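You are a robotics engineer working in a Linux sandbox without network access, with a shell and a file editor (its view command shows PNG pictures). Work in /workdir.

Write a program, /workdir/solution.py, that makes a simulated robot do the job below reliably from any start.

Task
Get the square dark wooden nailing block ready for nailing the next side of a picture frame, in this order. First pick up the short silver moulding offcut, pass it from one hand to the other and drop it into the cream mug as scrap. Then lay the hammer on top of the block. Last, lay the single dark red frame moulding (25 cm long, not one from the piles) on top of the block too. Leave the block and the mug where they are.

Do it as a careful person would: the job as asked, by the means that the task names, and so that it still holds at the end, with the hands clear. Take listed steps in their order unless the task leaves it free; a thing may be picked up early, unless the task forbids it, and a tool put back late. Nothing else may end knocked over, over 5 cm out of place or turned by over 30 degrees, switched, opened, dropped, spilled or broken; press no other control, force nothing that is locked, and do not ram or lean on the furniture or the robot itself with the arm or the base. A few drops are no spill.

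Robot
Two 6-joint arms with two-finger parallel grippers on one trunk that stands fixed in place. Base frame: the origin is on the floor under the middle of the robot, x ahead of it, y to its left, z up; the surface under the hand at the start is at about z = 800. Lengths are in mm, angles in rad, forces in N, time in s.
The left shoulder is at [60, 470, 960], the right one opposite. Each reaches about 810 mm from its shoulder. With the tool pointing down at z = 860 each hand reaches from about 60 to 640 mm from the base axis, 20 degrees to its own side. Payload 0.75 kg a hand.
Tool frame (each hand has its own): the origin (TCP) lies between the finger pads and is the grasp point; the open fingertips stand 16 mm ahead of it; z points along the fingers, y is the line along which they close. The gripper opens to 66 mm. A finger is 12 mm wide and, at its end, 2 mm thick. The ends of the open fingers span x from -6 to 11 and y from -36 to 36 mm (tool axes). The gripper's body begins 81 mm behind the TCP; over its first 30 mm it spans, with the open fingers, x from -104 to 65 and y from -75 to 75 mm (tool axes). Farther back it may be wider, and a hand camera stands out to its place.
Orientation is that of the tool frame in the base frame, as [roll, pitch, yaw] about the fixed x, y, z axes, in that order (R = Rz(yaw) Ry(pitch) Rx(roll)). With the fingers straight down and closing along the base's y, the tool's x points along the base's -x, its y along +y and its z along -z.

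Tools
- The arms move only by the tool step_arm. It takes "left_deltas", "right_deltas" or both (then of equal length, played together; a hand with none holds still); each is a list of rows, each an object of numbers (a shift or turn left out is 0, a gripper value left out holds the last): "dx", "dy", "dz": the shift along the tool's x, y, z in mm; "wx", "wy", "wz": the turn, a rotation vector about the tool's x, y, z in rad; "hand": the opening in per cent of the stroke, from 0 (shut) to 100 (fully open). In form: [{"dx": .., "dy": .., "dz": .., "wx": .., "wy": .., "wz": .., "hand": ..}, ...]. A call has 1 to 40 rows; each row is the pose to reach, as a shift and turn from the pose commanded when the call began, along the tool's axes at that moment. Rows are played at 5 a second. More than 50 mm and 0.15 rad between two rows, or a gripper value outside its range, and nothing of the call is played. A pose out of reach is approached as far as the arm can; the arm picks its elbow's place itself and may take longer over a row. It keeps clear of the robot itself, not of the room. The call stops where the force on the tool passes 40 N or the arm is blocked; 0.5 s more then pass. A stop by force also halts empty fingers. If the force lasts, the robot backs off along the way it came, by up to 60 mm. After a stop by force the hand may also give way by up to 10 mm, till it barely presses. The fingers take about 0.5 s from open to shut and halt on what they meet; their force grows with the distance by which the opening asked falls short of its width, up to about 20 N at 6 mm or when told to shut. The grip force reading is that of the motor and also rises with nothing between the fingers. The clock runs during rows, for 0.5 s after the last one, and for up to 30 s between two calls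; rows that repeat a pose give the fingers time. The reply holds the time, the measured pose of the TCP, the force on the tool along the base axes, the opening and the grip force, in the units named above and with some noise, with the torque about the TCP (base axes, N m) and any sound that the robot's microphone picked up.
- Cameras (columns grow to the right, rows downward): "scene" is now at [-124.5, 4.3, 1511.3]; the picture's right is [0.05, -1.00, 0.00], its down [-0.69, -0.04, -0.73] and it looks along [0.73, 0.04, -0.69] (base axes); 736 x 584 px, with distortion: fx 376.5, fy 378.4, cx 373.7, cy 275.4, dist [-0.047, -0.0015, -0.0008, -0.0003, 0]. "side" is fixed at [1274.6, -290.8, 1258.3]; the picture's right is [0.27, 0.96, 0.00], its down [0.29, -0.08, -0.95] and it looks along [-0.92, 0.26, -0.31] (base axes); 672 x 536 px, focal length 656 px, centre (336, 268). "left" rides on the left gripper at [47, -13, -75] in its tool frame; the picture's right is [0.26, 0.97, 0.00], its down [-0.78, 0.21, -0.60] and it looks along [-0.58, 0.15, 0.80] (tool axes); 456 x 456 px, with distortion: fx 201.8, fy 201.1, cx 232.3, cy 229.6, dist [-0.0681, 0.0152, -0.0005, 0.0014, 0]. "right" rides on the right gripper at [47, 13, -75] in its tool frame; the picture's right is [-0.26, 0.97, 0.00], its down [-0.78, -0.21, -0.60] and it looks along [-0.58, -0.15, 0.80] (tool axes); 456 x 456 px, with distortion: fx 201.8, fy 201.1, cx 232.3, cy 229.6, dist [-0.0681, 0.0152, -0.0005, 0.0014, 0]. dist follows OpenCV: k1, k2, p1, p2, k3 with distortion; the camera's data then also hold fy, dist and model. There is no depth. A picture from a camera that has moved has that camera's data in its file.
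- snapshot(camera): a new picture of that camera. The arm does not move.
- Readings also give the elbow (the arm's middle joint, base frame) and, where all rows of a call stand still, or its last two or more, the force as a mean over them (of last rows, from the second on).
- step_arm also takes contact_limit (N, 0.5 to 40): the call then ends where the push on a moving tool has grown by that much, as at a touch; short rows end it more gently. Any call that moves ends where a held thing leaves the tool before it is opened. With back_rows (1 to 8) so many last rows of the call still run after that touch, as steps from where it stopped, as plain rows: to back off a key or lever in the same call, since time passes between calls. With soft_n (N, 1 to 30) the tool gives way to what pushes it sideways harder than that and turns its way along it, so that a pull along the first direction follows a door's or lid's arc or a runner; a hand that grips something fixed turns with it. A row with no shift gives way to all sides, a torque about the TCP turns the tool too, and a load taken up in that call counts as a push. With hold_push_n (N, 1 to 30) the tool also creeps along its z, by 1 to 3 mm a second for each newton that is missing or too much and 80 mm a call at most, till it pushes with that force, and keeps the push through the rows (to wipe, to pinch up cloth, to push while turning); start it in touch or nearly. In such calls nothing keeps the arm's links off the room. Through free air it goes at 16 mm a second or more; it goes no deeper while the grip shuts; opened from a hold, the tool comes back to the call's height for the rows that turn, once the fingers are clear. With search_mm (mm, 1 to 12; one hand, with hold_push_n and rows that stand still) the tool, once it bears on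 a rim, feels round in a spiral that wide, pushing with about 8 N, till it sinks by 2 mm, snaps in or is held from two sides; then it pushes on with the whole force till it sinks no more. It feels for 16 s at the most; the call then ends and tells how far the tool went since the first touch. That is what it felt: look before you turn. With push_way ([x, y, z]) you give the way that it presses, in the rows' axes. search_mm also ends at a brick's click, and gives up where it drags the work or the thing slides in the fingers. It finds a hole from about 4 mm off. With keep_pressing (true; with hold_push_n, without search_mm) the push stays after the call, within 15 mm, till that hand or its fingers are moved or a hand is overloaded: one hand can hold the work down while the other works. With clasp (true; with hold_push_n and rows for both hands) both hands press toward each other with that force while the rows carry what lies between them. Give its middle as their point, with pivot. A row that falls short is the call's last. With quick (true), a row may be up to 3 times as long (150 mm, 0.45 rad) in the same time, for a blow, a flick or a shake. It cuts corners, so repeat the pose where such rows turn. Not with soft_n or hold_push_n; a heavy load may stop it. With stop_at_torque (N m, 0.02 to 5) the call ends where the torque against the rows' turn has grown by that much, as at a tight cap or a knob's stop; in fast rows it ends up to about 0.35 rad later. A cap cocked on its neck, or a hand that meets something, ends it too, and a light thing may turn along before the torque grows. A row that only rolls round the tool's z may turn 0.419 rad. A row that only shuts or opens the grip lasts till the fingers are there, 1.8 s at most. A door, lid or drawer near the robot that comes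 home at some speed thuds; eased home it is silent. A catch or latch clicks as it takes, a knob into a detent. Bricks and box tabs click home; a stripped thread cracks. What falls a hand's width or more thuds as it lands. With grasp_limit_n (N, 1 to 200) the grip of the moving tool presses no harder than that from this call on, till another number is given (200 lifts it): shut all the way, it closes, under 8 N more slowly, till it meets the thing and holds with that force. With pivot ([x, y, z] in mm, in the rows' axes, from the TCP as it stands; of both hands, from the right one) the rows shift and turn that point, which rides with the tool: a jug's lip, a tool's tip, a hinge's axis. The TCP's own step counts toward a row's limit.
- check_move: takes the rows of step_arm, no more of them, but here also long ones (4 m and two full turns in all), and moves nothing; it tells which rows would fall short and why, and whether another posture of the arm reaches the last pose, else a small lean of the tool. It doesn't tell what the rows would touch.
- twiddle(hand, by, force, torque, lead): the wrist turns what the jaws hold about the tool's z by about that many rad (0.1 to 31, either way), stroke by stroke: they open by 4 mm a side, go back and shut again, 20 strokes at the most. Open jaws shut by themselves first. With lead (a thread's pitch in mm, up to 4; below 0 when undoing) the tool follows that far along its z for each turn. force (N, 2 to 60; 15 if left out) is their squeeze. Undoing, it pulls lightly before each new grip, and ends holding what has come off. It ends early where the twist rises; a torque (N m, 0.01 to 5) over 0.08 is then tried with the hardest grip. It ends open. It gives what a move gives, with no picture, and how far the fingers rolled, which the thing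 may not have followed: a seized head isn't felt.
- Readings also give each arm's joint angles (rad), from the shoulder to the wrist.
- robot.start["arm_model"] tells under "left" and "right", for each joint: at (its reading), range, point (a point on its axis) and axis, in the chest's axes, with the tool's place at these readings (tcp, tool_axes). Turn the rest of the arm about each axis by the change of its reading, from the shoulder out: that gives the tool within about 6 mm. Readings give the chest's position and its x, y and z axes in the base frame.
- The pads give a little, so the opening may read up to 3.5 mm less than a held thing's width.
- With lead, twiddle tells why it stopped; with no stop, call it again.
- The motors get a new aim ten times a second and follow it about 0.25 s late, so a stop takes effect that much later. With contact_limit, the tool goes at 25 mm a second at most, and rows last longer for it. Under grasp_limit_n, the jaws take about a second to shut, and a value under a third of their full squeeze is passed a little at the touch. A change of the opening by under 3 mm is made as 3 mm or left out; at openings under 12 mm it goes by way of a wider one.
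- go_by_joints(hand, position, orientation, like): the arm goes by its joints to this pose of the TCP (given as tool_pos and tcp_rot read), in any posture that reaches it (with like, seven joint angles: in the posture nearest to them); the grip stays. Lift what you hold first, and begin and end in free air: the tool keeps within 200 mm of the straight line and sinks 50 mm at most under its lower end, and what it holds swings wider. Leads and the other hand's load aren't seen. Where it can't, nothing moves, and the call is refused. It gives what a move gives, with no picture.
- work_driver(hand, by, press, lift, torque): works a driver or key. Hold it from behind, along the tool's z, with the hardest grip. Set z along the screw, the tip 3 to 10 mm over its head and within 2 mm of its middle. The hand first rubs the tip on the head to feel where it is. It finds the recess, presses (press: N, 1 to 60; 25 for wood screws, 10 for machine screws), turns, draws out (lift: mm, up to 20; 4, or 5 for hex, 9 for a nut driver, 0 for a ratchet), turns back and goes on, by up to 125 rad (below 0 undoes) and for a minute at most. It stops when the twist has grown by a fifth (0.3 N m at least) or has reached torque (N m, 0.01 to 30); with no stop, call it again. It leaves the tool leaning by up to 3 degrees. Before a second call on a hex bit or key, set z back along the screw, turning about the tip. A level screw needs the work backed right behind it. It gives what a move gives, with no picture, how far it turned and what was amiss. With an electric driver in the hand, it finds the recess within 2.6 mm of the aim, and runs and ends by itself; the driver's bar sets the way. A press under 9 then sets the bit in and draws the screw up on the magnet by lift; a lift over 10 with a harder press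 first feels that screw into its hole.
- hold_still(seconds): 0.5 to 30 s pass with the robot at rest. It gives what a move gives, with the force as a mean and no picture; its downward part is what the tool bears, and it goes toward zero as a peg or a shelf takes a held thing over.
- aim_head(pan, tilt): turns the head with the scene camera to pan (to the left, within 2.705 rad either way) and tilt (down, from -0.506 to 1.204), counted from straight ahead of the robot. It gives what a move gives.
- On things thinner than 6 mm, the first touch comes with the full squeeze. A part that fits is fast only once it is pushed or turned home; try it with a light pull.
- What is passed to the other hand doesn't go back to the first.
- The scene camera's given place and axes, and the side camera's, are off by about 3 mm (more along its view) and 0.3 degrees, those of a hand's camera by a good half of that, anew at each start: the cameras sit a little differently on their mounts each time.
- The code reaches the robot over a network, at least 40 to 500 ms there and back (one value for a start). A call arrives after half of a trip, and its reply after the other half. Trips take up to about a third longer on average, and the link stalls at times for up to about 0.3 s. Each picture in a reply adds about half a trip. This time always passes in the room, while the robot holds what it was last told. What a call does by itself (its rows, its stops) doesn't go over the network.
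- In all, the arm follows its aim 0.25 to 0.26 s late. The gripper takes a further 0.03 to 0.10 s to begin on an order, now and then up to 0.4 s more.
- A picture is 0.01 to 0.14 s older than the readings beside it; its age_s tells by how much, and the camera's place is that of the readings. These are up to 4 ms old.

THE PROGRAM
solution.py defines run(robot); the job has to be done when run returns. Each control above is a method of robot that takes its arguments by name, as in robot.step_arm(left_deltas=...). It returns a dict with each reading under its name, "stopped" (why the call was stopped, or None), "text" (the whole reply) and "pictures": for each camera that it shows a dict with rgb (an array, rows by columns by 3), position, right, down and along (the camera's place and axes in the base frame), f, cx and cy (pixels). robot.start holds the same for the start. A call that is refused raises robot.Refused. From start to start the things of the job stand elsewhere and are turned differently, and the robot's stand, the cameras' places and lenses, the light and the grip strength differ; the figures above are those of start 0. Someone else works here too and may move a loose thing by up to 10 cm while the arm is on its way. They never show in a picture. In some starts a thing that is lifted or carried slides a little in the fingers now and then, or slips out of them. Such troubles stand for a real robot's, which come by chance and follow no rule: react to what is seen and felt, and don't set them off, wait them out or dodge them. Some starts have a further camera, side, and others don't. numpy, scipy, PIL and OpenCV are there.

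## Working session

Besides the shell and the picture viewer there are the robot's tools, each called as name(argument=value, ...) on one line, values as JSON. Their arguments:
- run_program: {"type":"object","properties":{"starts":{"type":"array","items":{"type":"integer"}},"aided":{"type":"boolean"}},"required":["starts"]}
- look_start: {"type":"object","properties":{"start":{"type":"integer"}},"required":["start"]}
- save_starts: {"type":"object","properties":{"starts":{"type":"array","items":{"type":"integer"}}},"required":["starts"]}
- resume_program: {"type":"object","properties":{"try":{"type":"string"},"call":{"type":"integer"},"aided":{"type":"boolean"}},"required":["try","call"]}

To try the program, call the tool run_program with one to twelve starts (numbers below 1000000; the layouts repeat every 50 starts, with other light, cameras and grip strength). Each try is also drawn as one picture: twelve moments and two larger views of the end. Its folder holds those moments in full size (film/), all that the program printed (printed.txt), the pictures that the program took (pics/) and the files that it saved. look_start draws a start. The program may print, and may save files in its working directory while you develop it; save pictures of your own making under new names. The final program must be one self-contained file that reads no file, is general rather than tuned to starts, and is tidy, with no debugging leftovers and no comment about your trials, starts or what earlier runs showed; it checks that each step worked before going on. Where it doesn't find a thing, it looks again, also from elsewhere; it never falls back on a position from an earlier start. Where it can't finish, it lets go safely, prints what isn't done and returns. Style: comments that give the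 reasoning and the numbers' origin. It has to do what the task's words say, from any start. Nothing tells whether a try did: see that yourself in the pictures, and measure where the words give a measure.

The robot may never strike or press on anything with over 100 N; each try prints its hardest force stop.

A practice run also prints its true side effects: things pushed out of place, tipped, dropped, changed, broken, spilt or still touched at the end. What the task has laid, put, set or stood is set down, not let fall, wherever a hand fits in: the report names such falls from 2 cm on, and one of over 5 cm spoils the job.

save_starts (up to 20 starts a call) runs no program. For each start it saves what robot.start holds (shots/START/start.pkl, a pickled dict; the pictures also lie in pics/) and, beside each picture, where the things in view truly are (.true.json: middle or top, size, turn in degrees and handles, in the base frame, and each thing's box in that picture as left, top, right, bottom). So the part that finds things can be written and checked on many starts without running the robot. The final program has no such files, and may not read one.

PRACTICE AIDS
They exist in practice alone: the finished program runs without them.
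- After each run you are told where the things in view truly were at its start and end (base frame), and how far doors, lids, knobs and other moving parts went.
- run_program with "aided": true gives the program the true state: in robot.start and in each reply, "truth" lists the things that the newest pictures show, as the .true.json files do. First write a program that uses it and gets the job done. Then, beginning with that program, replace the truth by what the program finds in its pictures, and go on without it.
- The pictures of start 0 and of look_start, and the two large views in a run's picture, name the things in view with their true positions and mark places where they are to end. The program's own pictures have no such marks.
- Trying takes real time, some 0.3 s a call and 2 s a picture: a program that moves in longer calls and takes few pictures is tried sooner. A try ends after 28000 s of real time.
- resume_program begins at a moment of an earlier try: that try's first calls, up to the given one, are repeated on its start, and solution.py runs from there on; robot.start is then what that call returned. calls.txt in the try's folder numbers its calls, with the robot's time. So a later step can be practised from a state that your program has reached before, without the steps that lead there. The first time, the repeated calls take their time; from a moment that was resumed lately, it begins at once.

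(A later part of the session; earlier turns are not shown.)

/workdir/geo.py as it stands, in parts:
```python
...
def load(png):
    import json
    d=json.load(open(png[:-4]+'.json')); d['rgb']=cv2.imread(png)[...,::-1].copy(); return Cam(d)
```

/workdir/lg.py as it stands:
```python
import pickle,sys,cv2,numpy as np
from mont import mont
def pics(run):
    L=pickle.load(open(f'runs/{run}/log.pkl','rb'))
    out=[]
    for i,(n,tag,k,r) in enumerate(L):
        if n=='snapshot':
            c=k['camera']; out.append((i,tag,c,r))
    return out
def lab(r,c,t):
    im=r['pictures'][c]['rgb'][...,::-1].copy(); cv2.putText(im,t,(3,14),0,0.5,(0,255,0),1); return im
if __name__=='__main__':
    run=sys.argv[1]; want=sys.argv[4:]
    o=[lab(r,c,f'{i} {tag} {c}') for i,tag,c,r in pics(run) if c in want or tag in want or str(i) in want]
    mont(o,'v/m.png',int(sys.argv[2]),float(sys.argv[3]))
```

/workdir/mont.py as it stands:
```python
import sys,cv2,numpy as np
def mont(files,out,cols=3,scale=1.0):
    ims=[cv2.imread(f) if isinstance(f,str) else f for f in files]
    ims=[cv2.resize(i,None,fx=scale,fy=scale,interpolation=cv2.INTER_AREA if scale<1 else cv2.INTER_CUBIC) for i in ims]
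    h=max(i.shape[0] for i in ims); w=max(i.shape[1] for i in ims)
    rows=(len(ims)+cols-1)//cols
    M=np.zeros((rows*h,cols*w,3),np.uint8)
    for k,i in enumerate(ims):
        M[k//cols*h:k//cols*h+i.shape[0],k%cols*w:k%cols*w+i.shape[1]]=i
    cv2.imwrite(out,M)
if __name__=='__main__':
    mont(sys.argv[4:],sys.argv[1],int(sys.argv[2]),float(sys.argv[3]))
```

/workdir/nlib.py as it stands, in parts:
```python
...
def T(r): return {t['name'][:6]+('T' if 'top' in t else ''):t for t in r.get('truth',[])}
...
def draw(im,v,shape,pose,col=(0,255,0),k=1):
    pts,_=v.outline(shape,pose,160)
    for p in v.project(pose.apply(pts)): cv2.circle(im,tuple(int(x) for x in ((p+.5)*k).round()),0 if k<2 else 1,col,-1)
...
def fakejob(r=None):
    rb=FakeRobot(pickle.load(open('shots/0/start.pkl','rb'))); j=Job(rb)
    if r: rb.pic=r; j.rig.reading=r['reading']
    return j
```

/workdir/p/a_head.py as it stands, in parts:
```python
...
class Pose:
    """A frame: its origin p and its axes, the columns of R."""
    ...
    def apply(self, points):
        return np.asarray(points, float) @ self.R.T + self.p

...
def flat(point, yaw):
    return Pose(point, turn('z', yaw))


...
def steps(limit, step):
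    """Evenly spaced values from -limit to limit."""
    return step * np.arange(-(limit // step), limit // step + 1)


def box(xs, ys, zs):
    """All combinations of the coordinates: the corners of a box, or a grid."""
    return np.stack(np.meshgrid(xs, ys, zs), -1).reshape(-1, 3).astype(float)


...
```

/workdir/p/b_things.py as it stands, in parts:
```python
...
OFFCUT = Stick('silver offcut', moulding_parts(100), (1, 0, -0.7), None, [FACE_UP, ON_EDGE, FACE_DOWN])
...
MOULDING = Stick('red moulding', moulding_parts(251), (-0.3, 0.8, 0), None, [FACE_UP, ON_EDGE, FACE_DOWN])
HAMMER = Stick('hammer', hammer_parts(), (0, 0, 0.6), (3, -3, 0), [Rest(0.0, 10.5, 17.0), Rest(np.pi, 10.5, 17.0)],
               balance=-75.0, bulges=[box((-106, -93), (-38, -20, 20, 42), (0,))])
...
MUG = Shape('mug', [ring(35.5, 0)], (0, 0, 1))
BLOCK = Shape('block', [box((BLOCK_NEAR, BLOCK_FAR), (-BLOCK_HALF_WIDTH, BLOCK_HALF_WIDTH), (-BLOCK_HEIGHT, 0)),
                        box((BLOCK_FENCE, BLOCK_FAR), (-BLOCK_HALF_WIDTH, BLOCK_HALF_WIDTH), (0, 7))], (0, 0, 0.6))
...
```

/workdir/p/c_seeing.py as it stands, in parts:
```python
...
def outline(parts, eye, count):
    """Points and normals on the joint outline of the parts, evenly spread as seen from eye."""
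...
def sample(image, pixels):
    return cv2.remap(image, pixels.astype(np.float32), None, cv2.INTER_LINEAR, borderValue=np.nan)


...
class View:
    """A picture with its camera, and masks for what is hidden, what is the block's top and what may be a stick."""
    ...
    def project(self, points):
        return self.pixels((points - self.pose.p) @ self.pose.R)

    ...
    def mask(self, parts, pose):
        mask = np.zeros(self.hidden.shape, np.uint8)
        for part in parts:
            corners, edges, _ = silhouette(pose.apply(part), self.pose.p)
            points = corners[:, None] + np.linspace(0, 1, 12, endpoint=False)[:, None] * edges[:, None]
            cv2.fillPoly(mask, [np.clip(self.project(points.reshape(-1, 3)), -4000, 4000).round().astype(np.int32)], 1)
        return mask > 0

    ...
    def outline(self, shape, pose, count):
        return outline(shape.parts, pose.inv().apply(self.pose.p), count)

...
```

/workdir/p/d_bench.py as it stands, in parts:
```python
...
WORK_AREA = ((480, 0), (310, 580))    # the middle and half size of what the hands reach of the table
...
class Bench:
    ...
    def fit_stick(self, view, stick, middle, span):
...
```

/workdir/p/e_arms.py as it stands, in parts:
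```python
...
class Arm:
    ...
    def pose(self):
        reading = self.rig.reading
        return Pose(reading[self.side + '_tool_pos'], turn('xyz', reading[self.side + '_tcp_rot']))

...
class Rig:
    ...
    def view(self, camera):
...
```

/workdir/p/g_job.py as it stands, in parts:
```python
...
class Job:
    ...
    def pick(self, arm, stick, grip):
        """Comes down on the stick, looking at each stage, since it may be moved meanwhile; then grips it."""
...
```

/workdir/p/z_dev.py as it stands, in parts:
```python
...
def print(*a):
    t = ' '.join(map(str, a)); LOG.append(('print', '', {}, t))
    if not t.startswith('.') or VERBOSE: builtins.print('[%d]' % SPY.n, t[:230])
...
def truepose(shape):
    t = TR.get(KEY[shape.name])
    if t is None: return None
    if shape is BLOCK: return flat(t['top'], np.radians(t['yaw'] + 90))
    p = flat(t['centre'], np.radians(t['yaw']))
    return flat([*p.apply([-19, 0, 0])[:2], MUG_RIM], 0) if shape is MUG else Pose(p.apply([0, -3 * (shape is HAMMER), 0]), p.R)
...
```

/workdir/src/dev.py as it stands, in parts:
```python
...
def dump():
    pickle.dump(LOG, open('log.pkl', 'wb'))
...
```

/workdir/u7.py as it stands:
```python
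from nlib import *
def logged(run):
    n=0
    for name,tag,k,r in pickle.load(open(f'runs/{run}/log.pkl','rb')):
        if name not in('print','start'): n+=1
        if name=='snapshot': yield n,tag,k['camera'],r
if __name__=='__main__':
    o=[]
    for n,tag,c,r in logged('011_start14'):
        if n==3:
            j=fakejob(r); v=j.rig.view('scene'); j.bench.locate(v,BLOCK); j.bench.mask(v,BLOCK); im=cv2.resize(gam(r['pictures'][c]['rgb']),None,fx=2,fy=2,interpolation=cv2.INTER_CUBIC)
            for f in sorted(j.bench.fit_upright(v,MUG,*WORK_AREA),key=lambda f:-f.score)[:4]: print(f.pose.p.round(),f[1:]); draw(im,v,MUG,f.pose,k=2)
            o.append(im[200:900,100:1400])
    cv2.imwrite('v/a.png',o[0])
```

View /workdir/v/m.png

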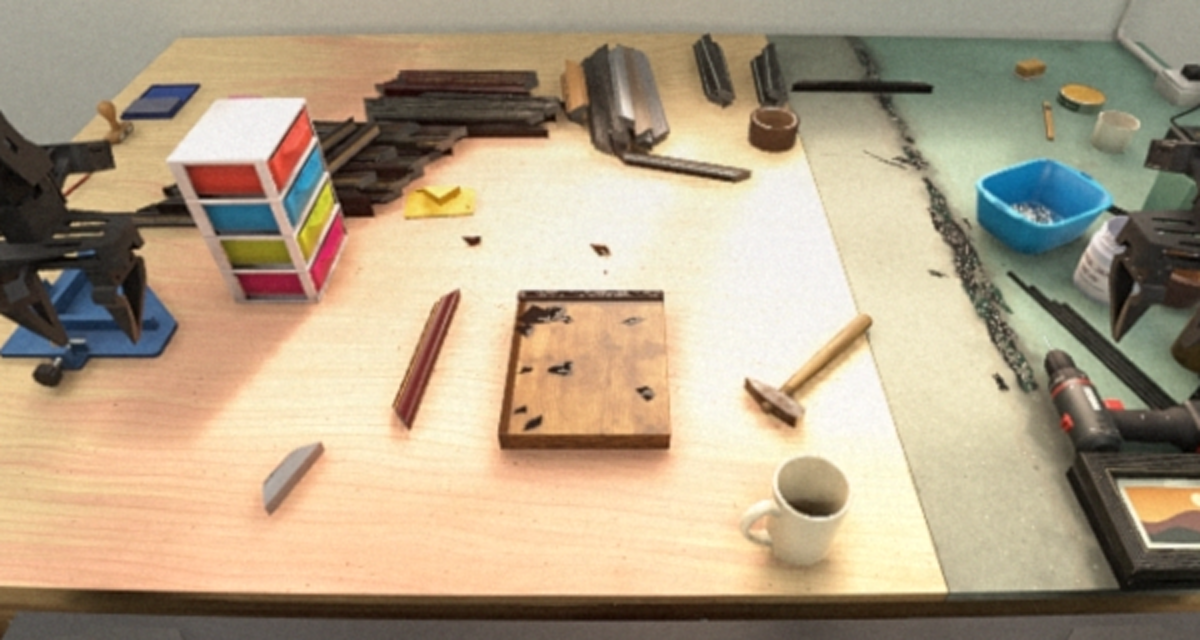

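```bash
cd /workdir && cat nlib.py; python u6.py 015_start25 3 o; cat u3.py
```

```text
import glob,pickle,time,sys
for f in sorted(glob.glob('p/[a-g]_*.py')): exec(compile(open(f).read(),f,'exec'))
from mont import mont
from lg import pics
def runs(pat):
    for d in sorted(glob.glob('runs/'+pat)):
        yield d[5:],pics(d[5:])
def T(r): return {t['name'][:6]+('T' if 'top' in t else ''):t for t in r.get('truth',[])}
KEY={OFFCUT:'silver',MOULDING:'twenty',HAMMER:'hammer',MUG:'mug',BLOCK:'nailinT'}
def truepose(shape,TR):
    t=TR.get(KEY[shape])
    if t is None: return None
    if shape is BLOCK: return flat(t['top'], np.radians(t['yaw'] + 90))
    p = flat(t['centre'], np.radians(t['yaw']))
    return flat([*p.apply([-19, 0, 0])[:2], MUG_RIM], 0) if shape is MUG else Pose(p.apply([0, -3 * (shape is HAMMER), 0]), p.R)
def gam(im): return np.ascontiguousarray((255*(im[...,::-1]/255.)**0.7).astype(np.uint8))
def draw(im,v,shape,pose,col=(0,255,0),k=1):
    pts,_=v.outline(shape,pose,160)
    for p in v.project(pose.apply(pts)): cv2.circle(im,tuple(int(x) for x in ((p+.5)*k).round()),0 if k<2 else 1,col,-1)
class FakeRobot:
    class Refused(Exception): pass
    def __init__(s,start): s.start=start
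    def snapshot(s,camera): return s.pic
def fakejob(r=None):
    rb=FakeRobot(pickle.load(open('shots/0/start.pkl','rb'))); j=Job(rb)
    if r: rb.pic=r; j.rig.reading=r['reading']
    return j
[730. 560. 815.] y-88 r90 q0.93 seen1.00 score1.08
[732. 561. 809.] y-84 r0 q0.88 seen1.00 score1.07
[350. 400. 809.] y-15 r0 q0.91 seen1.00 score1.07
[727. 524. 809.] y102 r0 q0.84 seen1.00 score1.02
[664. 553. 809.] y72 r0 q0.85 seen1.00 score1.02
[738. 527. 809.] y-87 r0 q0.82 seen1.00 score1.01
[ 213. -560.  809.] y85 r0 q0.79 seen1.00 score0.94
[ 218. -564.  809.] y89 r180 q0.82 seen1.00 score0.94
truth {'name': 'silver moulding offcut', 'centre': [363.0, 397.0, 809.0], 'size': [100.0, 30.0, 18.0], 'yaw': -22.0, 'tilt': 0, 'foot_top_z': [800.0, 818.0]}
# replay all logged surveys
from nlib import *
import nlib
nlib.KCH=float(sys.argv[2]); Q=[]; _b=nlib.best_of
def bo(f):
    f=_b(f); Q.append(f); return f
nlib.best_of=bo
for d in sorted(glob.glob('runs/'+sys.argv[1])):
    L=pickle.load(open(d+'/log.pkl','rb')); j=fakejob(); j.withdraw=lambda:None; n=0; j.rig.call=lambda *a,**k:None
    def la(s): raise Lost(s.name)
    j.look_around=la
    for name,tag,k,r in L:
        if name not in('print','start'): n+=1
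        if name=='snapshot' and tag=='survey':
            j.rig.robot.pic=r; j.rig.reading=r['reading']; t0=time.process_time(); del Q[:]
            for s in (HAMMER,MOULDING):
                t=truepose(s,T(r))
                if j.first and t is not None and np.linalg.norm(t.p-j.first[1][s].p)>120: j.bench.where[s]=flat(t.p+(20,-15,0),t.yaw+.2)
            j.survey(); j.passed=True; j.bench.carried|={HAMMER,MOULDING,OFFCUT}; TR=T(r); o=[]
            for s in (OFFCUT,HAMMER,MOULDING):
                t=truepose(s,TR)
                if s is OFFCUT and j.scrapped: continue
                if s not in j.found: o.append(s.name+' MISSING'); continue
                p=j.bench.where[s]; q=[f for f in Q if f.pose is p][0]; e=t.inv().apply(p.apply(s.balance))-s.balance
                if q.quality<.93 or np.abs(e).max()>12: o.append('%s %s y%.0f r%.0f q%.2f/%.1f'%(s.name[:3],e.round(),np.degrees(wrap(p.yaw-t.yaw)),np.degrees(s.rest(p).roll),q.quality,q.seen))
            if o: print(d[5:],n,*o,'%.1fs'%(time.process_time()-t0),flush=True)
```

View /workdir/v/m.png

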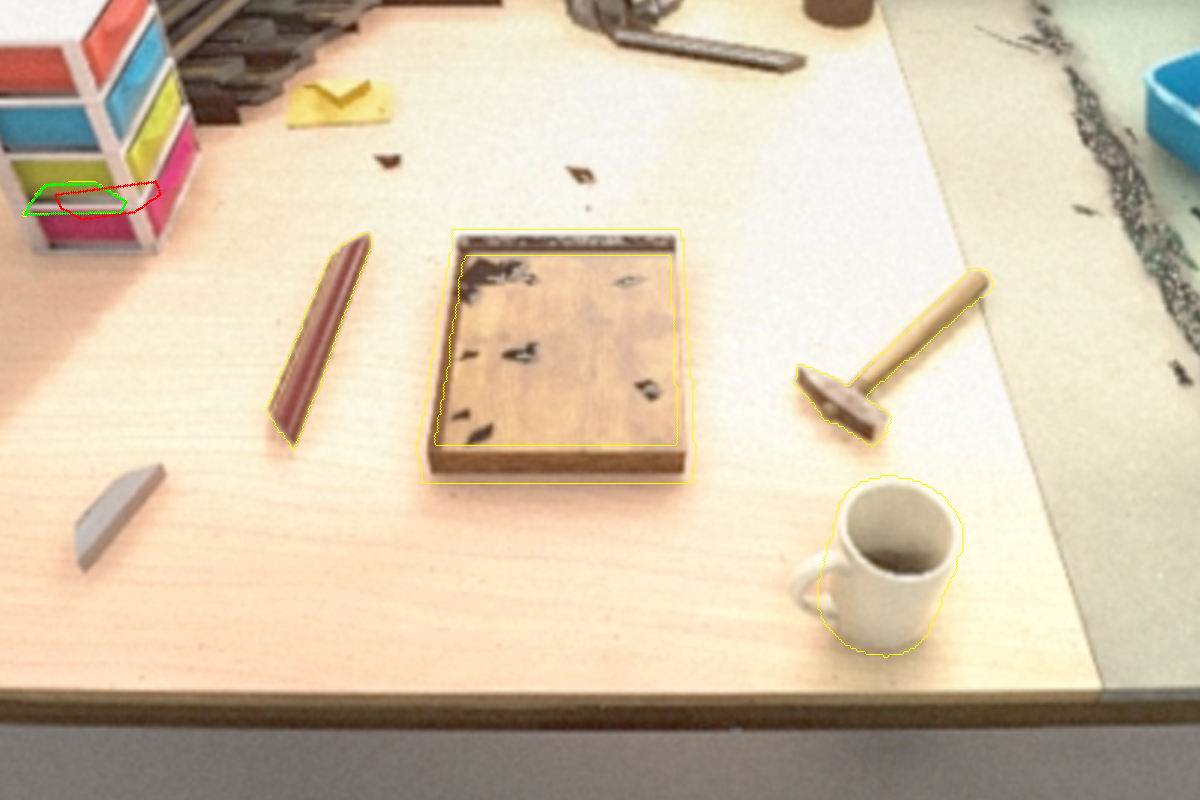

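```bash
cd /workdir && cat u12.py | head -30; ls runs; cat > u13.py <<'E'
# collect all stick fits (true and false) of first pictures with their inside/outside colours
from u7 import *
import json
def sources():
    for d in sorted(glob.glob('runs/0[01][0-9]_*')):
        if not d[5:8] in ('008','009','010','011','014','015','016','017','018'): continue
        try:
            for n,tag,c,r in logged(d[5:]):
                if tag=='survey' and T(r): yield d[5:],r; break
        except Exception as e: print(d,e)
    for s in list(range(40))+list(range(50,90)):
        st=pickle.load(open(f'shots/{s}/start.pkl','rb'))
        tr=json.load(open(glob.glob(f'shots/{s}/pics/*scene.true.json')[0]))
        tr=tr if isinstance(tr,list) else next(v for v in tr.values() if isinstance(v,list))
        yield f's{s}',dict(pictures=st['pictures'],reading=st,truth=tr)
if __name__=='__main__':
    k=int(sys.argv[1]); out=[]
    for i,(name,r) in enumerate(sources()):
        if i%2!=k: continue
        j=fakejob(r); v=j.rig.view('scene'); TR=T(r)
        for s in (BLOCK,MUG):
            j.bench.where[s]=truepose(s,TR) or flat([2000,0,850],0); j.bench.mask(v,s)
        for s in (MOULDING,HAMMER,OFFCUT):
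            t=truepose(s,TR); fits=j.bench.fit_stick(v,s,*WORK_AREA)
            for f in fits:
                if f.seen>0.4 and f.quality>0.6:
                    ok=t is not None and np.linalg.norm((f.pose.p-t.p)[:2])<30 and abs(np.sin(f.pose.yaw-t.yaw))<0.25
                    near=t is not None and np.linalg.norm((f.pose.p-t.p)[:2])<80
                    out.append((name,s.name,ok,near,f.pose.p,f.pose.R,f[1:]))
            if t is not None: j.bench.where[s]=t; j.bench.mask(v,s)
    pickle.dump(out,open(f'v/fits{k}.pkl','wb'))
E
(OMP_NUM_THREADS=1 python u13.py 0 & OMP_NUM_THREADS=1 python u13.py 1; wait) 2>&1 | tail
```

```text
from u9 import *
bad=0
for name,r,TR in cases():
    j=fakejob(r); v=j.rig.view('scene'); t=truepose(MUG,TR); j.bench.where[BLOCK]=truepose(BLOCK,TR); j.bench.mask(v,BLOCK)
    F=[f for f in j.bench.fit_upright(v,MUG,*WORK_AREA) if f.quality>.75 and f.seen>.4]
    tr=[f.score for f in F if np.linalg.norm(f.pose.p-t.p)<20]; fa=[(round(f.score,2),f.pose.p.round()) for f in F if np.linalg.norm(f.pose.p-t.p)>=20]
    if not tr or fa and max(tr)-max(x[0] for x in fa)<.15: print(name,np.round(tr,2),sorted(fa,key=lambda x:-x[0])[:2])
003_start0
004_start1
005_start14
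005_start3
006_start10
006_start11
006_start17
006_start2
006_start4
006_start5
006_start6
006_start7
006_start8
006_start9
007_start0
007_start5
008_start0
008_start11
008_start15
008_start17
008_start3
008_start37
008_start4
008_start8
009_start15
009_start17
009_start3
009_start8
010_start1
010_start15
010_start17
010_start2
010_start3
010_start5
011_start10
011_start12
011_start13
011_start14
011_start16
011_start6
011_start7
011_start9
014_start13
014_start14
014_start18
014_start19
014_start20
014_start9
015_start21
015_start22
015_start23
015_start24
015_start25
015_start26
015_start27
015_start28
```

```bash
cd /workdir && cat > u14.py <<'E'
from u13 import *
F=pickle.load(open('v/fits0.pkl','rb'))+pickle.load(open('v/fits1.pkl','rb'))
SH={s.name:s for s in (OFFCUT,HAMMER,MOULDING)}; rows=[]
for name,r in sources():
    j=fakejob(r); v=j.rig.view('scene'); TR=T(r)
    for s in (BLOCK,MUG):
        j.bench.where[s]=truepose(s,TR) or flat([2000,0,850],0); j.bench.mask(v,s)
    img=np.where(v.hidden[...,None],np.nan,v.log).astype(np.float32)
    ref=np.nanmedian(sample(img,v.project(box(480+steps(250,25),steps(400,25),(800,)))[None])[0],axis=0)
    for nm,sn,ok,near,p,R,(q,seen,score) in F:
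        if nm!=name: continue
        s=SH[sn]; pose=Pose(p,R); pts,nr=v.outline(s,pose,80)
        col=lambda P: sample(img,v.project(pose.apply(P))[None])[0]
        rows.append(dict(name=name,s=sn,ok=ok,near=near,p=p,q=q,seen=seen,score=score,ref=ref,ins=col(pts-5*nr),o1=col(pts+8*nr),o2=col(pts+16*nr)))
pickle.dump(rows,open('v/feat.pkl','wb'))
E
python u14.py 2>&1 | tail -3
cat > u15.py <<'E'
import pickle,numpy as np,warnings
warnings.simplefilter('ignore')
rows=pickle.load(open('v/feat.pkl','rb'))
def feats(r):
    o=np.vstack([r['o1'],r['o2']]); m=np.nanmedian(o,0); d=o-m; ch=d-d.mean(1,keepdims=True)
    i=np.nanmedian(r['ins'],0); rel=m-r['ref']; ir=i-r['ref']
    return dict(dev=np.nanmean(np.abs(d).max(1)),chdev=np.nanmean(np.abs(ch).max(1)),br=rel.mean(),hue=np.ptp(rel),ibr=ir.mean(),irg=ir[0]-ir[1],igb=ir[1]-ir[2])
for s in ('silver offcut','hammer','red moulding'):
    best={}
    for r in rows:
        if r['s']==s and r['ok'] and r['score']>best.get(r['name'],{'score':-1})['score']: best[r['name']]=r
    tr=[r for r in best.values() if r['q']>.75]; fa=[r for r in rows if r['s']==s and not r['near'] and r['q']>.72]
    print(s,len(tr),len(fa),'true q min',np.sort([r['q'] for r in best.values()])[:6].round(2),'false q max',np.sort([r['q'] for r in fa])[-6:].round(2))
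    for k in feats(tr[0]):
        a=np.array([feats(r)[k] for r in tr]); b=np.array([feats(r)[k] for r in fa])
        print('  %6s'%k,np.percentile(a,[0,2,50,98,100]).round(2),np.nanpercentile(b,[0,2,10,50,90,100]).round(2) if len(b) else '')
E
python u15.py
```

```text
silver offcut 119 798 true q min [0.86 0.91 0.91 0.94 0.96 0.96] false q max [0.93 0.93 0.94 0.94 0.95 0.97]
     dev [0.04 0.05 0.08 0.57 0.66] [0.06 0.24 0.3  0.42 0.7  0.85]
   chdev [0.01 0.01 0.01 0.06 0.07] [0.01 0.02 0.08 0.12 0.44 0.55]
      br [-0.23 -0.17 -0.06  0.08  0.13] [-1.38 -1.29 -1.14 -0.87 -0.34  0.03]
     hue [0.   0.01 0.03 0.18 0.19] [0.   0.02 0.05 0.17 0.49 1.19]
     ibr [-0.63 -0.53 -0.32 -0.07 -0.04] [-2.22 -2.07 -1.97 -1.68 -0.45 -0.14]
     irg [-0.25 -0.24 -0.18 -0.01  0.03] [-0.41 -0.3  -0.26 -0.19  0.04  0.41]
     igb [-0.24 -0.21 -0.17 -0.05 -0.02] [-0.27 -0.17 -0.12 -0.07  0.02  0.48]
hammer 67 520 true q min [0.77 0.9  0.91 0.91 0.91 0.93] false q max [0.81 0.81 0.81 0.82 0.82 0.83]
     dev [0.08 0.09 0.15 0.26 0.27] [0.28 0.3  0.33 0.5  0.6  0.67]
   chdev [0.01 0.01 0.03 0.08 0.09] [0.04 0.05 0.05 0.1  0.12 0.17]
      br [-0.19 -0.18 -0.07  0.05  0.1 ] [-1.05 -1.01 -0.98 -0.83 -0.65 -0.06]
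     hue [0.01 0.01 0.06 0.23 0.27] [0.03 0.08 0.24 0.39 0.43 0.47]
     ibr [-0.94 -0.87 -0.65 -0.44 -0.43] [-1.82 -1.64 -1.53 -1.31 -1.11 -0.57]
     irg [-0.14 -0.1  -0.03  0.14  0.14] [-0.28 -0.23 -0.17 -0.06  0.07  0.27]
     igb [-0.06  0.    0.1   0.18  0.2 ] [-0.1  -0.07  0.07  0.17  0.22  0.35]
red moulding 96 736 true q min [0.98 0.98 0.98 0.99 0.99 0.99] false q max [0.97 0.97 0.97 0.97 0.97 0.97]
     dev [0.04 0.05 0.08 0.2  0.25] [0.11 0.14 0.24 0.39 0.59 0.67]
   chdev [0.01 0.01 0.01 0.05 0.06] [0.01 0.02 0.03 0.1  0.18 0.2 ]
      br [-0.35 -0.26 -0.1   0.01  0.11] [-1.33 -1.17 -1.06 -0.82 -0.07  0.25]
     hue [0.01 0.01 0.04 0.13 0.24] [0.   0.02 0.09 0.31 0.42 0.54]
     ibr [-1.61 -1.58 -1.15 -0.76 -0.71] [-1.95 -1.83 -1.73 -1.55 -0.92 -0.29]
     irg [0.04 0.05 0.24 0.52 0.56] [-0.37 -0.26 -0.22 -0.01  0.13  0.38]
     igb [-0.15 -0.14 -0.06  0.08  0.13] [-0.33 -0.13 -0.08  0.17  0.27  0.34]
```

```bash
cd /workdir && cat > u15.py <<'E'
import pickle,numpy as np,warnings
warnings.simplefilter('ignore')
rows=pickle.load(open('v/feat.pkl','rb'))
def share(r,k,a,b):
    o=r[k]-r['ref']; o=o[~np.isnan(o[:,0])]
    return np.mean((o.mean(1)>-a)&(np.ptp(o,axis=1)<b))
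for s in ('silver offcut','hammer','red moulding'):
    best={}
    for r in rows:
        if r['s']==s and r['ok'] and r['score']>best.get(r['name'],{'score':-1})['score']: best[r['name']]=r
    tr=[r for r in best.values() if r['q']>.75]; fa=[r for r in rows if r['s']==s and not r['near'] and r['q']>.72]
    for k,a,b in (('o1',.5,.35),('o2',.5,.35),('o2',.6,.4)):
        print(s,k,a,b,np.sort([share(r,k,a,b) for r in tr])[:6].round(2),np.sort([share(r,k,a,b) for r in fa])[-12:].round(2))
    seen=set()
    for r in sorted(fa,key=lambda r:-share(r,'o2',.5,.35)):
        key=tuple((r['p'][:2]/60).round())
        if share(r,'o2',.5,.35)>.5 and key not in seen:
            seen.add(key); i=np.nanmedian(r['ins'],0)-r['ref']
            print('   ',r['name'],r['p'].round(),'q%.2f sc%.2f sh%.2f'%(r['q'],r['score'],share(r,'o2',.5,.35)),i.round(2),'true sc',round(best.get(r['name'],{'score':0})['score'],2))
E
python u15.py
```

```text
silver offcut o1 0.5 0.35 [0.56 0.56 0.56 0.65 0.76 0.77] [0.69 0.7  0.7  0.7  0.71 0.71 0.73 0.75 0.77 0.82 0.93 0.96]
silver offcut o2 0.5 0.35 [0.56 0.56 0.56 0.67 0.7  0.7 ] [0.74 0.75 0.78 0.81 0.81 0.81 0.81 0.83 0.92 0.96 0.96 1.  ]
silver offcut o2 0.6 0.4 [0.56 0.56 0.56 0.69 0.7  0.7 ] [0.82 0.82 0.85 0.86 0.88 0.92 0.92 0.92 0.95 0.96 0.96 1.  ]
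    s69 [407. 509. 809.] q0.93 sc0.86 sh1.00 [-1.52 -1.32 -1.16] true sc 1.21
    s69 [387. 517. 809.] q0.91 sc0.89 sh0.96 [-1.55 -1.35 -1.17] true sc 1.21
    s13 [670. 440. 809.] q0.79 sc0.92 sh0.83 [-0.59 -0.58 -0.43] true sc 1.2
    s34 [ 621. -523.  809.] q0.77 sc0.91 sh0.81 [-0.94 -0.71 -0.64] true sc 1.13
    s69 [374. 570. 815.] q0.83 sc0.75 sh0.81 [-1.54 -1.32 -1.17] true sc 1.21
    s7 [675. 523. 809.] q0.79 sc0.92 sh0.78 [-0.56 -0.52 -0.37] true sc 1.2
    014_start19 [677. 500. 809.] q0.88 sc1.06 sh0.75 [-0.45 -0.39 -0.27] true sc 1.21
    011_start6 [729. 557. 809.] q0.86 sc1.03 sh0.71 [-0.64 -0.65 -0.49] true sc 1.19
    015_start28 [672. 577. 809.] q0.88 sc1.06 sh0.66 [-0.54 -0.57 -0.51] true sc 1.17
    010_start5 [724. 495. 809.] q0.77 sc0.88 sh0.65 [-0.46 -0.42 -0.38] true sc 1.21
    s50 [ 610. -464.  809.] q0.88 sc1.05 sh0.64 [-1.04 -0.79 -0.68] true sc 1.18
    s60 [ 315. -572.  815.] q0.76 sc0.88 sh0.59 [-1.96 -1.81 -1.73] true sc 1.21
    010_start1 [587. 117. 839.] q0.80 sc0.51 sh0.53 [-0.96 -0.91 -0.89] true sc 1.18
hammer o1 0.5 0.35 [0.69 0.71 0.73 0.75 0.75 0.79] [0.48 0.48 0.48 0.48 0.48 0.48 0.48 0.49 0.72 0.72 0.77 0.77]
hammer o2 0.5 0.35 [0.65 0.67 0.75 0.77 0.79 0.8 ] [0.48 0.48 0.48 0.48 0.48 0.48 0.48 0.48 0.74 0.74 0.77 0.77]
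hammer o2 0.6 0.4 [0.97 0.97 0.97 0.97 0.98 0.98] [0.49 0.49 0.49 0.51 0.56 0.58 0.58 0.59 0.75 0.77 0.77 0.77]
    008_start17 [302. -79. 810.] q0.81 sc0.96 sh0.77 [-0.55 -0.52 -0.64] true sc 1.21
red moulding o1 0.5 0.35 [0.52 0.71 0.76 0.81 0.83 0.87] [0.96 0.96 0.97 0.98 0.98 0.98 0.98 1.   1.   1.   1.   1.  ]
red moulding o2 0.5 0.35 [0.9  0.98 1.   1.   1.   1.  ] [0.98 0.98 0.98 1.   1.   1.   1.   1.   1.   1.   1.   1.  ]
red moulding o2 0.6 0.4 [1. 1. 1. 1. 1. 1.] [1. 1. 1. 1. 1. 1. 1. 1. 1. 1. 1. 1.]
    008_start15 [ 645. -168.  815.] q0.78 sc0.90 sh1.00 [-0.42 -0.37 -0.46] true sc 1.26
    008_start3 [ 647. -240.  809.] q0.85 sc0.98 sh1.00 [-0.48 -0.61 -0.66] true sc 1.25
    011_start12 [ 582. -294.  809.] q0.89 sc1.08 sh1.00 [-0.53 -0.55 -0.71] true sc 1.25
    015_start28 [ 529. -299.  809.] q0.96 sc1.14 sh0.98 [-0.64 -0.48 -0.48] true sc 1.24
    014_start20 [ 548. -256.  815.] q0.88 sc1.01 sh0.98 [-0.5  -0.47 -0.61] true sc 1.25
    s72 [ 510. -279.  815.] q0.85 sc0.97 sh0.93 [-0.59 -0.61 -0.71] true sc 0
    s33 [ 469. -174.  809.] q0.74 sc0.89 sh0.91 [-0.24 -0.25 -0.37] true sc 0.95
    015_start26 [585. 168. 827.] q0.76 sc0.59 sh0.88 [-0.98 -1.27 -1.14] true sc 1.26
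    010_start1 [ 571. -260.  815.] q0.87 sc0.99 sh0.85 [-0.59 -0.53 -0.61] true sc 1.22
    015_start21 [205.  24. 815.] q0.96 sc1.16 sh0.62 [-0.83 -0.9  -1.04] true sc 1.22
    015_start21 [207. 370. 815.] q0.95 sc1.14 sh0.62 [-1.11 -1.1  -1.2 ] true sc 1.22
    s9 [200. -59. 815.] q0.96 sc1.15 sh0.62 [-0.85 -0.91 -1.08] true sc 0
    s17 [202.  84. 815.] q0.97 sc1.16 sh0.62 [-1.17 -1.12 -1.26] true sc 0
    s20 [205. 434. 815.] q0.96 sc1.14 sh0.62 [-1.18 -1.13 -1.31] true sc 0.96
    s25 [195. 143. 815.] q0.97 sc1.16 sh0.62 [-0.9  -1.09 -1.28] true sc 0
    s25 [195. 214. 815.] q0.95 sc1.14 sh0.62 [-0.89 -1.08 -1.27] true sc 0
    s26 [202. 287. 815.] q0.95 sc1.13 sh0.62 [-0.75 -0.76 -0.89] true sc 0
    s33 [ 210. -215.  815.] q0.96 sc1.15 sh0.62 [-0.75 -0.73 -0.85] true sc 0.95
    s67 [ 206. -124.  815.] q0.96 sc1.15 sh0.62 [-0.79 -0.72 -0.85] true sc 0
    s67 [ 206. -155.  815.] q0.96 sc1.15 sh0.62 [-0.78 -0.71 -0.85] true sc 0
    s76 [207. 466. 815.] q0.96 sc1.13 sh0.62 [-1.2  -1.15 -1.33] true sc 0
    s82 [ 202. -250.  815.] q0.96 sc1.15 sh0.62 [-1.15 -1.01 -1.14] true sc 0
    s82 [ 201. -286.  815.] q0.95 sc1.14 sh0.62 [-1.15 -1.02 -1.16] true sc 0
    008_start4 [ 539. -352.  815.] q0.93 sc1.01 sh0.62 [-0.5  -0.42 -0.49] true sc 1.26
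    s58 [ 199. -347.  815.] q0.96 sc1.11 sh0.59 [-1.16 -0.95 -1.03] true sc 0
    s60 [ 337. -574.  809.] q0.89 sc1.08 sh0.57 [-1.61 -1.46 -1.41] true sc 1.24
    011_start14 [789. 463. 809.] q0.73 sc0.90 sh0.57 [-0.51 -0.83 -0.6 ] true sc 1.23
    s22 [200. 209. 815.] q0.95 sc1.13 sh0.56 [-0.98 -0.94 -1.09] true sc 1.07
    s58 [ 378. -534.  809.] q0.72 sc0.88 sh0.56 [-1.2  -1.02 -0.98] true sc 0
    008_start37 [202. 531. 815.] q0.89 sc1.05 sh0.51 [-1.02 -1.08 -1.31] true sc 1.23
```

```bash
cd /workdir && cat > u15.py <<'E'
import pickle,numpy as np,warnings
warnings.simplefilter('ignore')
rows=pickle.load(open('v/feat.pkl','rb'))
ex=lambda a,b:np.maximum(a-b,0)
for r in rows:
    o=np.vstack([r['o1'],r['o2']])-r['ref']; o=o[~np.isnan(o[:,0])]; i=r['ins']-r['ref']; i=i[~np.isnan(i[:,0])]
    if not len(o) or not len(i): r['f']=None; continue
    hue=lambda c:c-c.mean(1,keepdims=True)
    r['f']=dict(ohue=np.mean(np.ptp(o,axis=1)),odark=np.mean(o.mean(1)<-.6),ospread=np.abs(hue(o)-np.median(hue(o),0)).max(1).mean(),
      ispread=np.abs(hue(i)-np.median(hue(i),0)).max(1).mean(),mag=np.percentile(i@[1,-2,1],75),magm=np.mean(i@[1,-2,1]),ibr=np.median(i.mean(1)),rb=np.median(i@[1,0,-1]),rg=np.mean(i@[1,-1,0]))
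rows=[r for r in rows if r['f']]
for s in ('silver offcut','hammer','red moulding'):
    best={}
    for r in rows:
        if r['s']==s and r['ok'] and r['score']>best.get(r['name'],{'score':-1})['score']: best[r['name']]=r
    tr=[r for r in best.values() if r['q']>.82]; fa=[r for r in rows if r['s']==s and not r['near'] and r['q']>.80 and r['score']>.9]
    print(s,len(tr),len(fa))
    for k in tr[0]['f']:
        print('  %8s'%k,np.percentile([r['f'][k] for r in tr],[0,3,50,97,100]).round(2),np.percentile([r['f'][k] for r in fa],[0,3,20,50,80,97,100]).round(2))
E
python u15.py
```

```text
silver offcut 119 341
      ohue [0.01 0.01 0.04 0.16 0.19] [0.14 0.17 0.23 0.28 0.71 0.83 0.96]
     odark [0.   0.   0.   0.27 0.44] [0.24 0.28 0.6  0.92 1.   1.   1.  ]
   ospread [0.01 0.01 0.01 0.05 0.07] [0.02 0.04 0.09 0.1  0.43 0.51 0.56]
   ispread [0.02 0.03 0.04 0.07 0.08] [0.01 0.02 0.02 0.03 0.18 0.27 0.31]
       mag [-0.05 -0.05  0.01  0.18  0.19] [-0.19 -0.17 -0.14 -0.08  0.42  0.95  1.28]
      magm [-0.06 -0.05 -0.01  0.16  0.18] [-0.38 -0.27 -0.17 -0.11  0.15  0.42  0.58]
       ibr [-0.64 -0.53 -0.32 -0.1  -0.04] [-2.17 -2.07 -1.93 -1.72 -0.57 -0.38 -0.16]
        rb [-0.43 -0.42 -0.34 -0.09  0.02] [-0.45 -0.38 -0.33 -0.25 -0.1   0.08  0.33]
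        rg [-0.22 -0.21 -0.16  0.02  0.1 ] [-0.33 -0.27 -0.25 -0.17  0.05  0.24  0.29]
hammer 66 12
      ohue [0.03 0.04 0.09 0.19 0.22] [0.12 0.12 0.12 0.23 0.3  0.35 0.36]
     odark [0.   0.   0.01 0.05 0.12] [0.23 0.23 0.24 0.59 0.63 0.65 0.65]
   ospread [0.01 0.01 0.03 0.07 0.08] [0.04 0.04 0.05 0.06 0.1  0.11 0.11]
   ispread [0.03 0.04 0.06 0.09 0.1 ] [0.04 0.04 0.04 0.06 0.08 0.11 0.11]
       mag [-0.15 -0.14 -0.05  0.13  0.13] [-0.16 -0.15 -0.13 -0.13 -0.11  0.01  0.07]
      magm [-0.18 -0.16 -0.11  0.04  0.04] [-0.18 -0.17 -0.16 -0.15 -0.14 -0.02  0.03]
       ibr [-0.96 -0.81 -0.66 -0.45 -0.43] [-1.6  -1.54 -1.34 -1.2  -0.6  -0.57 -0.57]
        rb [0.02 0.03 0.1  0.31 0.31] [-0.33 -0.19  0.1   0.1   0.13  0.25  0.31]
        rg [-0.1  -0.07 -0.02  0.18  0.18] [-0.19 -0.16 -0.07 -0.04 -0.04  0.06  0.11]
red moulding 96 533
      ohue [0.01 0.02 0.04 0.11 0.22] [0.08 0.09 0.18 0.24 0.31 0.38 0.53]
     odark [0.   0.   0.   0.03 0.07] [0.   0.03 0.42 0.53 0.83 1.   1.  ]
   ospread [0.01 0.01 0.01 0.05 0.06] [0.01 0.02 0.04 0.09 0.13 0.17 0.18]
   ispread [0.04 0.04 0.07 0.12 0.15] [0.01 0.01 0.02 0.03 0.06 0.08 0.11]
       mag [0.19 0.24 0.4  0.66 0.68] [-0.22 -0.21 -0.17 -0.13 -0.08  0.08  0.14]
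      magm [0.04 0.14 0.29 0.48 0.52] [-0.26 -0.23 -0.19 -0.14 -0.1   0.05  0.09]
       ibr [-1.61 -1.53 -1.15 -0.8  -0.71] [-1.98 -1.81 -1.65 -1.54 -1.26 -0.53 -0.43]
        rb [-0.08  0.    0.19  0.5   0.57] [-0.5  -0.36  0.01  0.15  0.28  0.46  0.52]
        rg [0.02 0.11 0.23 0.49 0.52] [-0.39 -0.22 -0.09 -0.02  0.09  0.25  0.29]
```

```bash
cd /workdir && cat > u15.py <<'E'
import pickle,numpy as np,warnings
warnings.simplefilter('ignore')
rows=pickle.load(open('v/feat.pkl','rb'))
look={'silver offcut':lambda t:(t.mean(1)>-1)&(np.abs(t@[1,-2,1])<.3)&(np.abs(t@[1,0,-1]+.25)<.35),
      'red moulding':lambda t:t@[1,-2,1]>.15,'hammer':lambda t:t.mean(1)>-1.1}
for r in rows:
    o=np.vstack([r['o1'],r['o2']])-r['ref']; o=o[~np.isnan(o[:,0])]; i=r['ins']-r['ref']; i=i[~np.isnan(i[:,0])]
    if not len(o) or not len(i): r['f']=None; continue
    r['f']=(np.mean((o.mean(1)>-.6)&(np.ptp(o,axis=1)<.35)),np.mean(look[r['s']](i)))
    r['sc']=r['score']-.4*(2-sum(r['f']))
rows=[r for r in rows if r['f']]
for s in ('silver offcut','hammer','red moulding'):
    best={}; worst={}
    for r in rows:
        if r['s']==s and r['q']>.82:
            d=best if r['ok'] else worst if not r['near'] else {}
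            if r['sc']>d.get(r['name'],{'sc':-9})['sc']: d[r['name']]=r
    print(s,'true bare',np.sort([r['f'][0] for r in best.values()])[:5].round(2),'look',np.sort([r['f'][1] for r in best.values()])[:8].round(2),'sum',np.sort([sum(r['f']) for r in best.values()])[:5].round(2))
    print('   false sum',[(r['name'],round(sum(r['f']),2),r['p'][:2].round().tolist()) for r in sorted(worst.values(),key=lambda r:-sum(r['f']))[:5]])
    print('   margins',sorted((round(best[n]['sc']-worst[n]['sc'],2),n,round(best[n]['seen'],1)) for n in best if n in worst)[:6])
E
python u15.py
```

```text
silver offcut true bare [0.56 0.56 0.56 0.71 0.74] look [0.58 0.64 0.78 0.8  0.8  0.8  0.8  0.8 ] sum [1.56 1.56 1.56 1.58 1.64]
   false sum [('s10', np.float64(1.56), [669.0, 440.0]), ('014_start19', np.float64(1.5), [677.0, 500.0]), ('s50', np.float64(1.48), [610.0, -464.0]), ('014_start20', np.float64(1.48), [677.0, 501.0]), ('008_start11', np.float64(1.47), [675.0, 496.0])]
   margins [(np.float64(0.18), '014_start19', np.float64(1.0)), (np.float64(0.18), '015_start25', np.float64(1.0)), (np.float64(0.28), '014_start13', np.float64(1.0)), (np.float64(0.29), '011_start13', np.float64(1.0)), (np.float64(0.33), 's50', np.float64(1.0)), (np.float64(0.34), 's58', np.float64(1.0))]
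hammer true bare [0.73 0.73 0.77 0.79 0.79] look [0.67 0.74 0.75 0.76 0.76 0.76 0.77 0.77] sum [1.65 1.67 1.68 1.73 1.73]
   false sum [('s61', np.float64(0.87), [201.0, 512.0]), ('s58', np.float64(0.72), [197.0, -132.0]), ('s87', np.float64(0.61), [199.0, -365.0])]
   margins []
red moulding true bare [0.75 0.84 0.84 0.87 0.93] look [0.41 0.44 0.47 0.49 0.51 0.54 0.61 0.63] sum [1.41 1.44 1.47 1.49 1.51]
   false sum [('008_start3', np.float64(1.08), [646.0, -242.0]), ('009_start3', np.float64(1.08), [646.0, -242.0]), ('010_start3', np.float64(1.08), [646.0, -242.0]), ('011_start12', np.float64(1.0), [582.0, -294.0]), ('015_start28', np.float64(0.97), [529.0, -299.0])]
   margins [(np.float64(0.23), 's20', np.float64(0.6)), (np.float64(0.24), 's21', np.float64(0.8)), (np.float64(0.33), 's33', np.float64(0.5)), (np.float64(0.34), 's22', np.float64(0.8)), (np.float64(0.35), 's19', np.float64(0.8)), (np.float64(0.36), 's66', np.float64(0.6))]
```

```bash
cd /workdir && cat > u16.py <<'E'
from u13 import *
exec(open('u15.py').read().split("for s in ('silver offcut','hammer'")[0])
F=pickle.load(open('v/fits0.pkl','rb'))+pickle.load(open('v/fits1.pkl','rb'))
bad=sorted([r for r in rows if r['s']=='silver offcut' and not r['near'] and r['q']>.8],key=lambda r:-r['sc']); pick={}
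for r in bad:
    if len(pick)<8: pick.setdefault(r['name'],r)
o=[]
for name,r in sources():
    if name in pick:
        b=pick[name]; R=[f[5] for f in F if f[0]==name and np.allclose(f[4],b['p'])][0]; v=View(r['pictures']['scene'])
        im=cv2.resize(gam(r['pictures']['scene']['rgb']),None,fx=4,fy=4,interpolation=cv2.INTER_CUBIC); draw(im,v,OFFCUT,Pose(b['p'],R),k=4)
        x,y=(4*v.project(b['p'])).astype(int); c=im[y-110:y+110,x-150:x+150].copy(); cv2.putText(c,'%s q%.2f %.2f %.2f'%(name,b['q'],*b['f']),(3,14),0,0.5,(255,0,0),1); o.append(c)
mont(o,'v/m.png',4,1)
E
python u16.py
```

```text
(no output)
```

View /workdir/v/m.png

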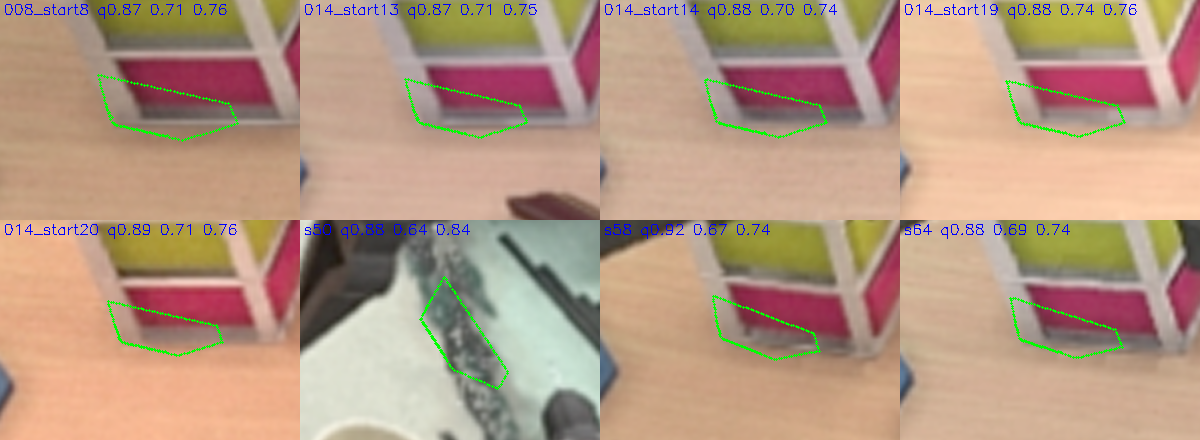

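```bash
cd /workdir && cat > u15.py <<'E'
import pickle,numpy as np,warnings
warnings.simplefilter('ignore')
rows=pickle.load(open('v/feat.pkl','rb'))
exp={'silver offcut':0,'red moulding':.35,'hammer':-.1}
for r in rows:
    o=np.vstack([r['o1'],r['o2']])-r['ref']; o=o[~np.isnan(o[:,0])]; i=r['ins']-r['ref']; i=i[~np.isnan(i[:,0])]
    if not len(o) or not len(i): r['f']=None; continue
    r['f']=(np.abs(i@[1,-2,1]-exp[r['s']]).mean(),np.ptp(o,axis=1).mean(),.4*np.mean(o.mean(1)<-.6))
    r['sc']=r['score']-sum(r['f'])
rows=[r for r in rows if r['f']]
for s in ('silver offcut','hammer','red moulding'):
    best={}; worst={}
    for r in rows:
        if r['s']==s and r['q']>.82:
            d=best if r['ok'] else worst if not r['near'] else {}
            if r['sc']>d.get(r['name'],{'sc':-9})['sc']: d[r['name']]=r
    print(s,'true',[(r['name'],np.round(r['f'],2).tolist()) for r in sorted(best.values(),key=lambda r:-sum(r['f']))[:5]],np.median([sum(r['f']) for r in best.values()]))
    print('   false sum',[(r['name'],float(round(sum(r['f']),2)),r['p'][:2].round().tolist()) for r in sorted(worst.values(),key=lambda r:sum(r['f']))[:7]])
    print('   margins',sorted((float(round(best[n]['sc']-worst[n]['sc'],2)),n) for n in best if n in worst)[:6])
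    print('   worst true sc %.2f best false sc %.2f'%(min(r['sc'] for r in best.values() if r['seen']>.9),max(r['sc'] for r in worst.values())))
E
python u15.py
```

```text
silver offcut true [('s3', [0.18, 0.19, 0.0]), ('008_start3', [0.18, 0.17, 0.0]), ('009_start3', [0.18, 0.17, 0.0]), ('010_start3', [0.18, 0.17, 0.0]), ('015_start25', [0.14, 0.15, 0.0])] 0.07049882656027531
   false sum [('s69', 0.08, [407.0, 509.0]), ('010_start1', 0.36, [591.0, 120.0]), ('s50', 0.52, [610.0, -464.0]), ('s25', 0.58, [215.0, -570.0]), ('015_start25', 0.58, [218.0, -564.0]), ('s3', 0.62, [226.0, -570.0]), ('008_start3', 0.63, [226.0, -570.0])]
   margins [(0.14, 's69'), (0.32, 's25'), (0.41, 's3'), (0.42, '015_start25'), (0.46, '008_start3'), (0.46, '009_start3')]
   worst true sc 0.75 best false sc 0.78
hammer true [('s18', [0.07, 0.21, 0.05]), ('014_start18', [0.06, 0.22, 0.01]), ('s32', [0.08, 0.18, 0.0]), ('011_start6', [0.06, 0.19, 0.01]), ('008_start4', [0.07, 0.19, 0.0])] 0.16568937130829597
   false sum [('s61', 0.54, [201.0, 512.0]), ('s58', 0.57, [197.0, -132.0]), ('s87', 0.65, [199.0, -365.0])]
   margins []
   worst true sc 0.91 best false sc 0.40
red moulding true [('s57', [0.19, 0.22, 0.03]), ('s71', [0.31, 0.02, 0.0]), ('s79', [0.21, 0.11, 0.0]), ('011_start12', [0.19, 0.12, 0.0]), ('s21', [0.24, 0.07, 0.0])] 0.172254720647947
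   false sum [('008_start3', 0.4, [646.0, -242.0]), ('009_start3', 0.4, [646.0, -242.0]), ('010_start3', 0.4, [646.0, -242.0]), ('s3', 0.51, [206.0, -18.0]), ('s25', 0.55, [195.0, 43.0]), ('014_start20', 0.56, [548.0, -256.0]), ('s70', 0.56, [537.0, -271.0])]
   margins [(0.16, 's3'), (0.26, '008_start3'), (0.26, '009_start3'), (0.26, '010_start3'), (0.36, 's21'), (0.43, 's57')]
   worst true sc 0.82 best false sc 0.69
```

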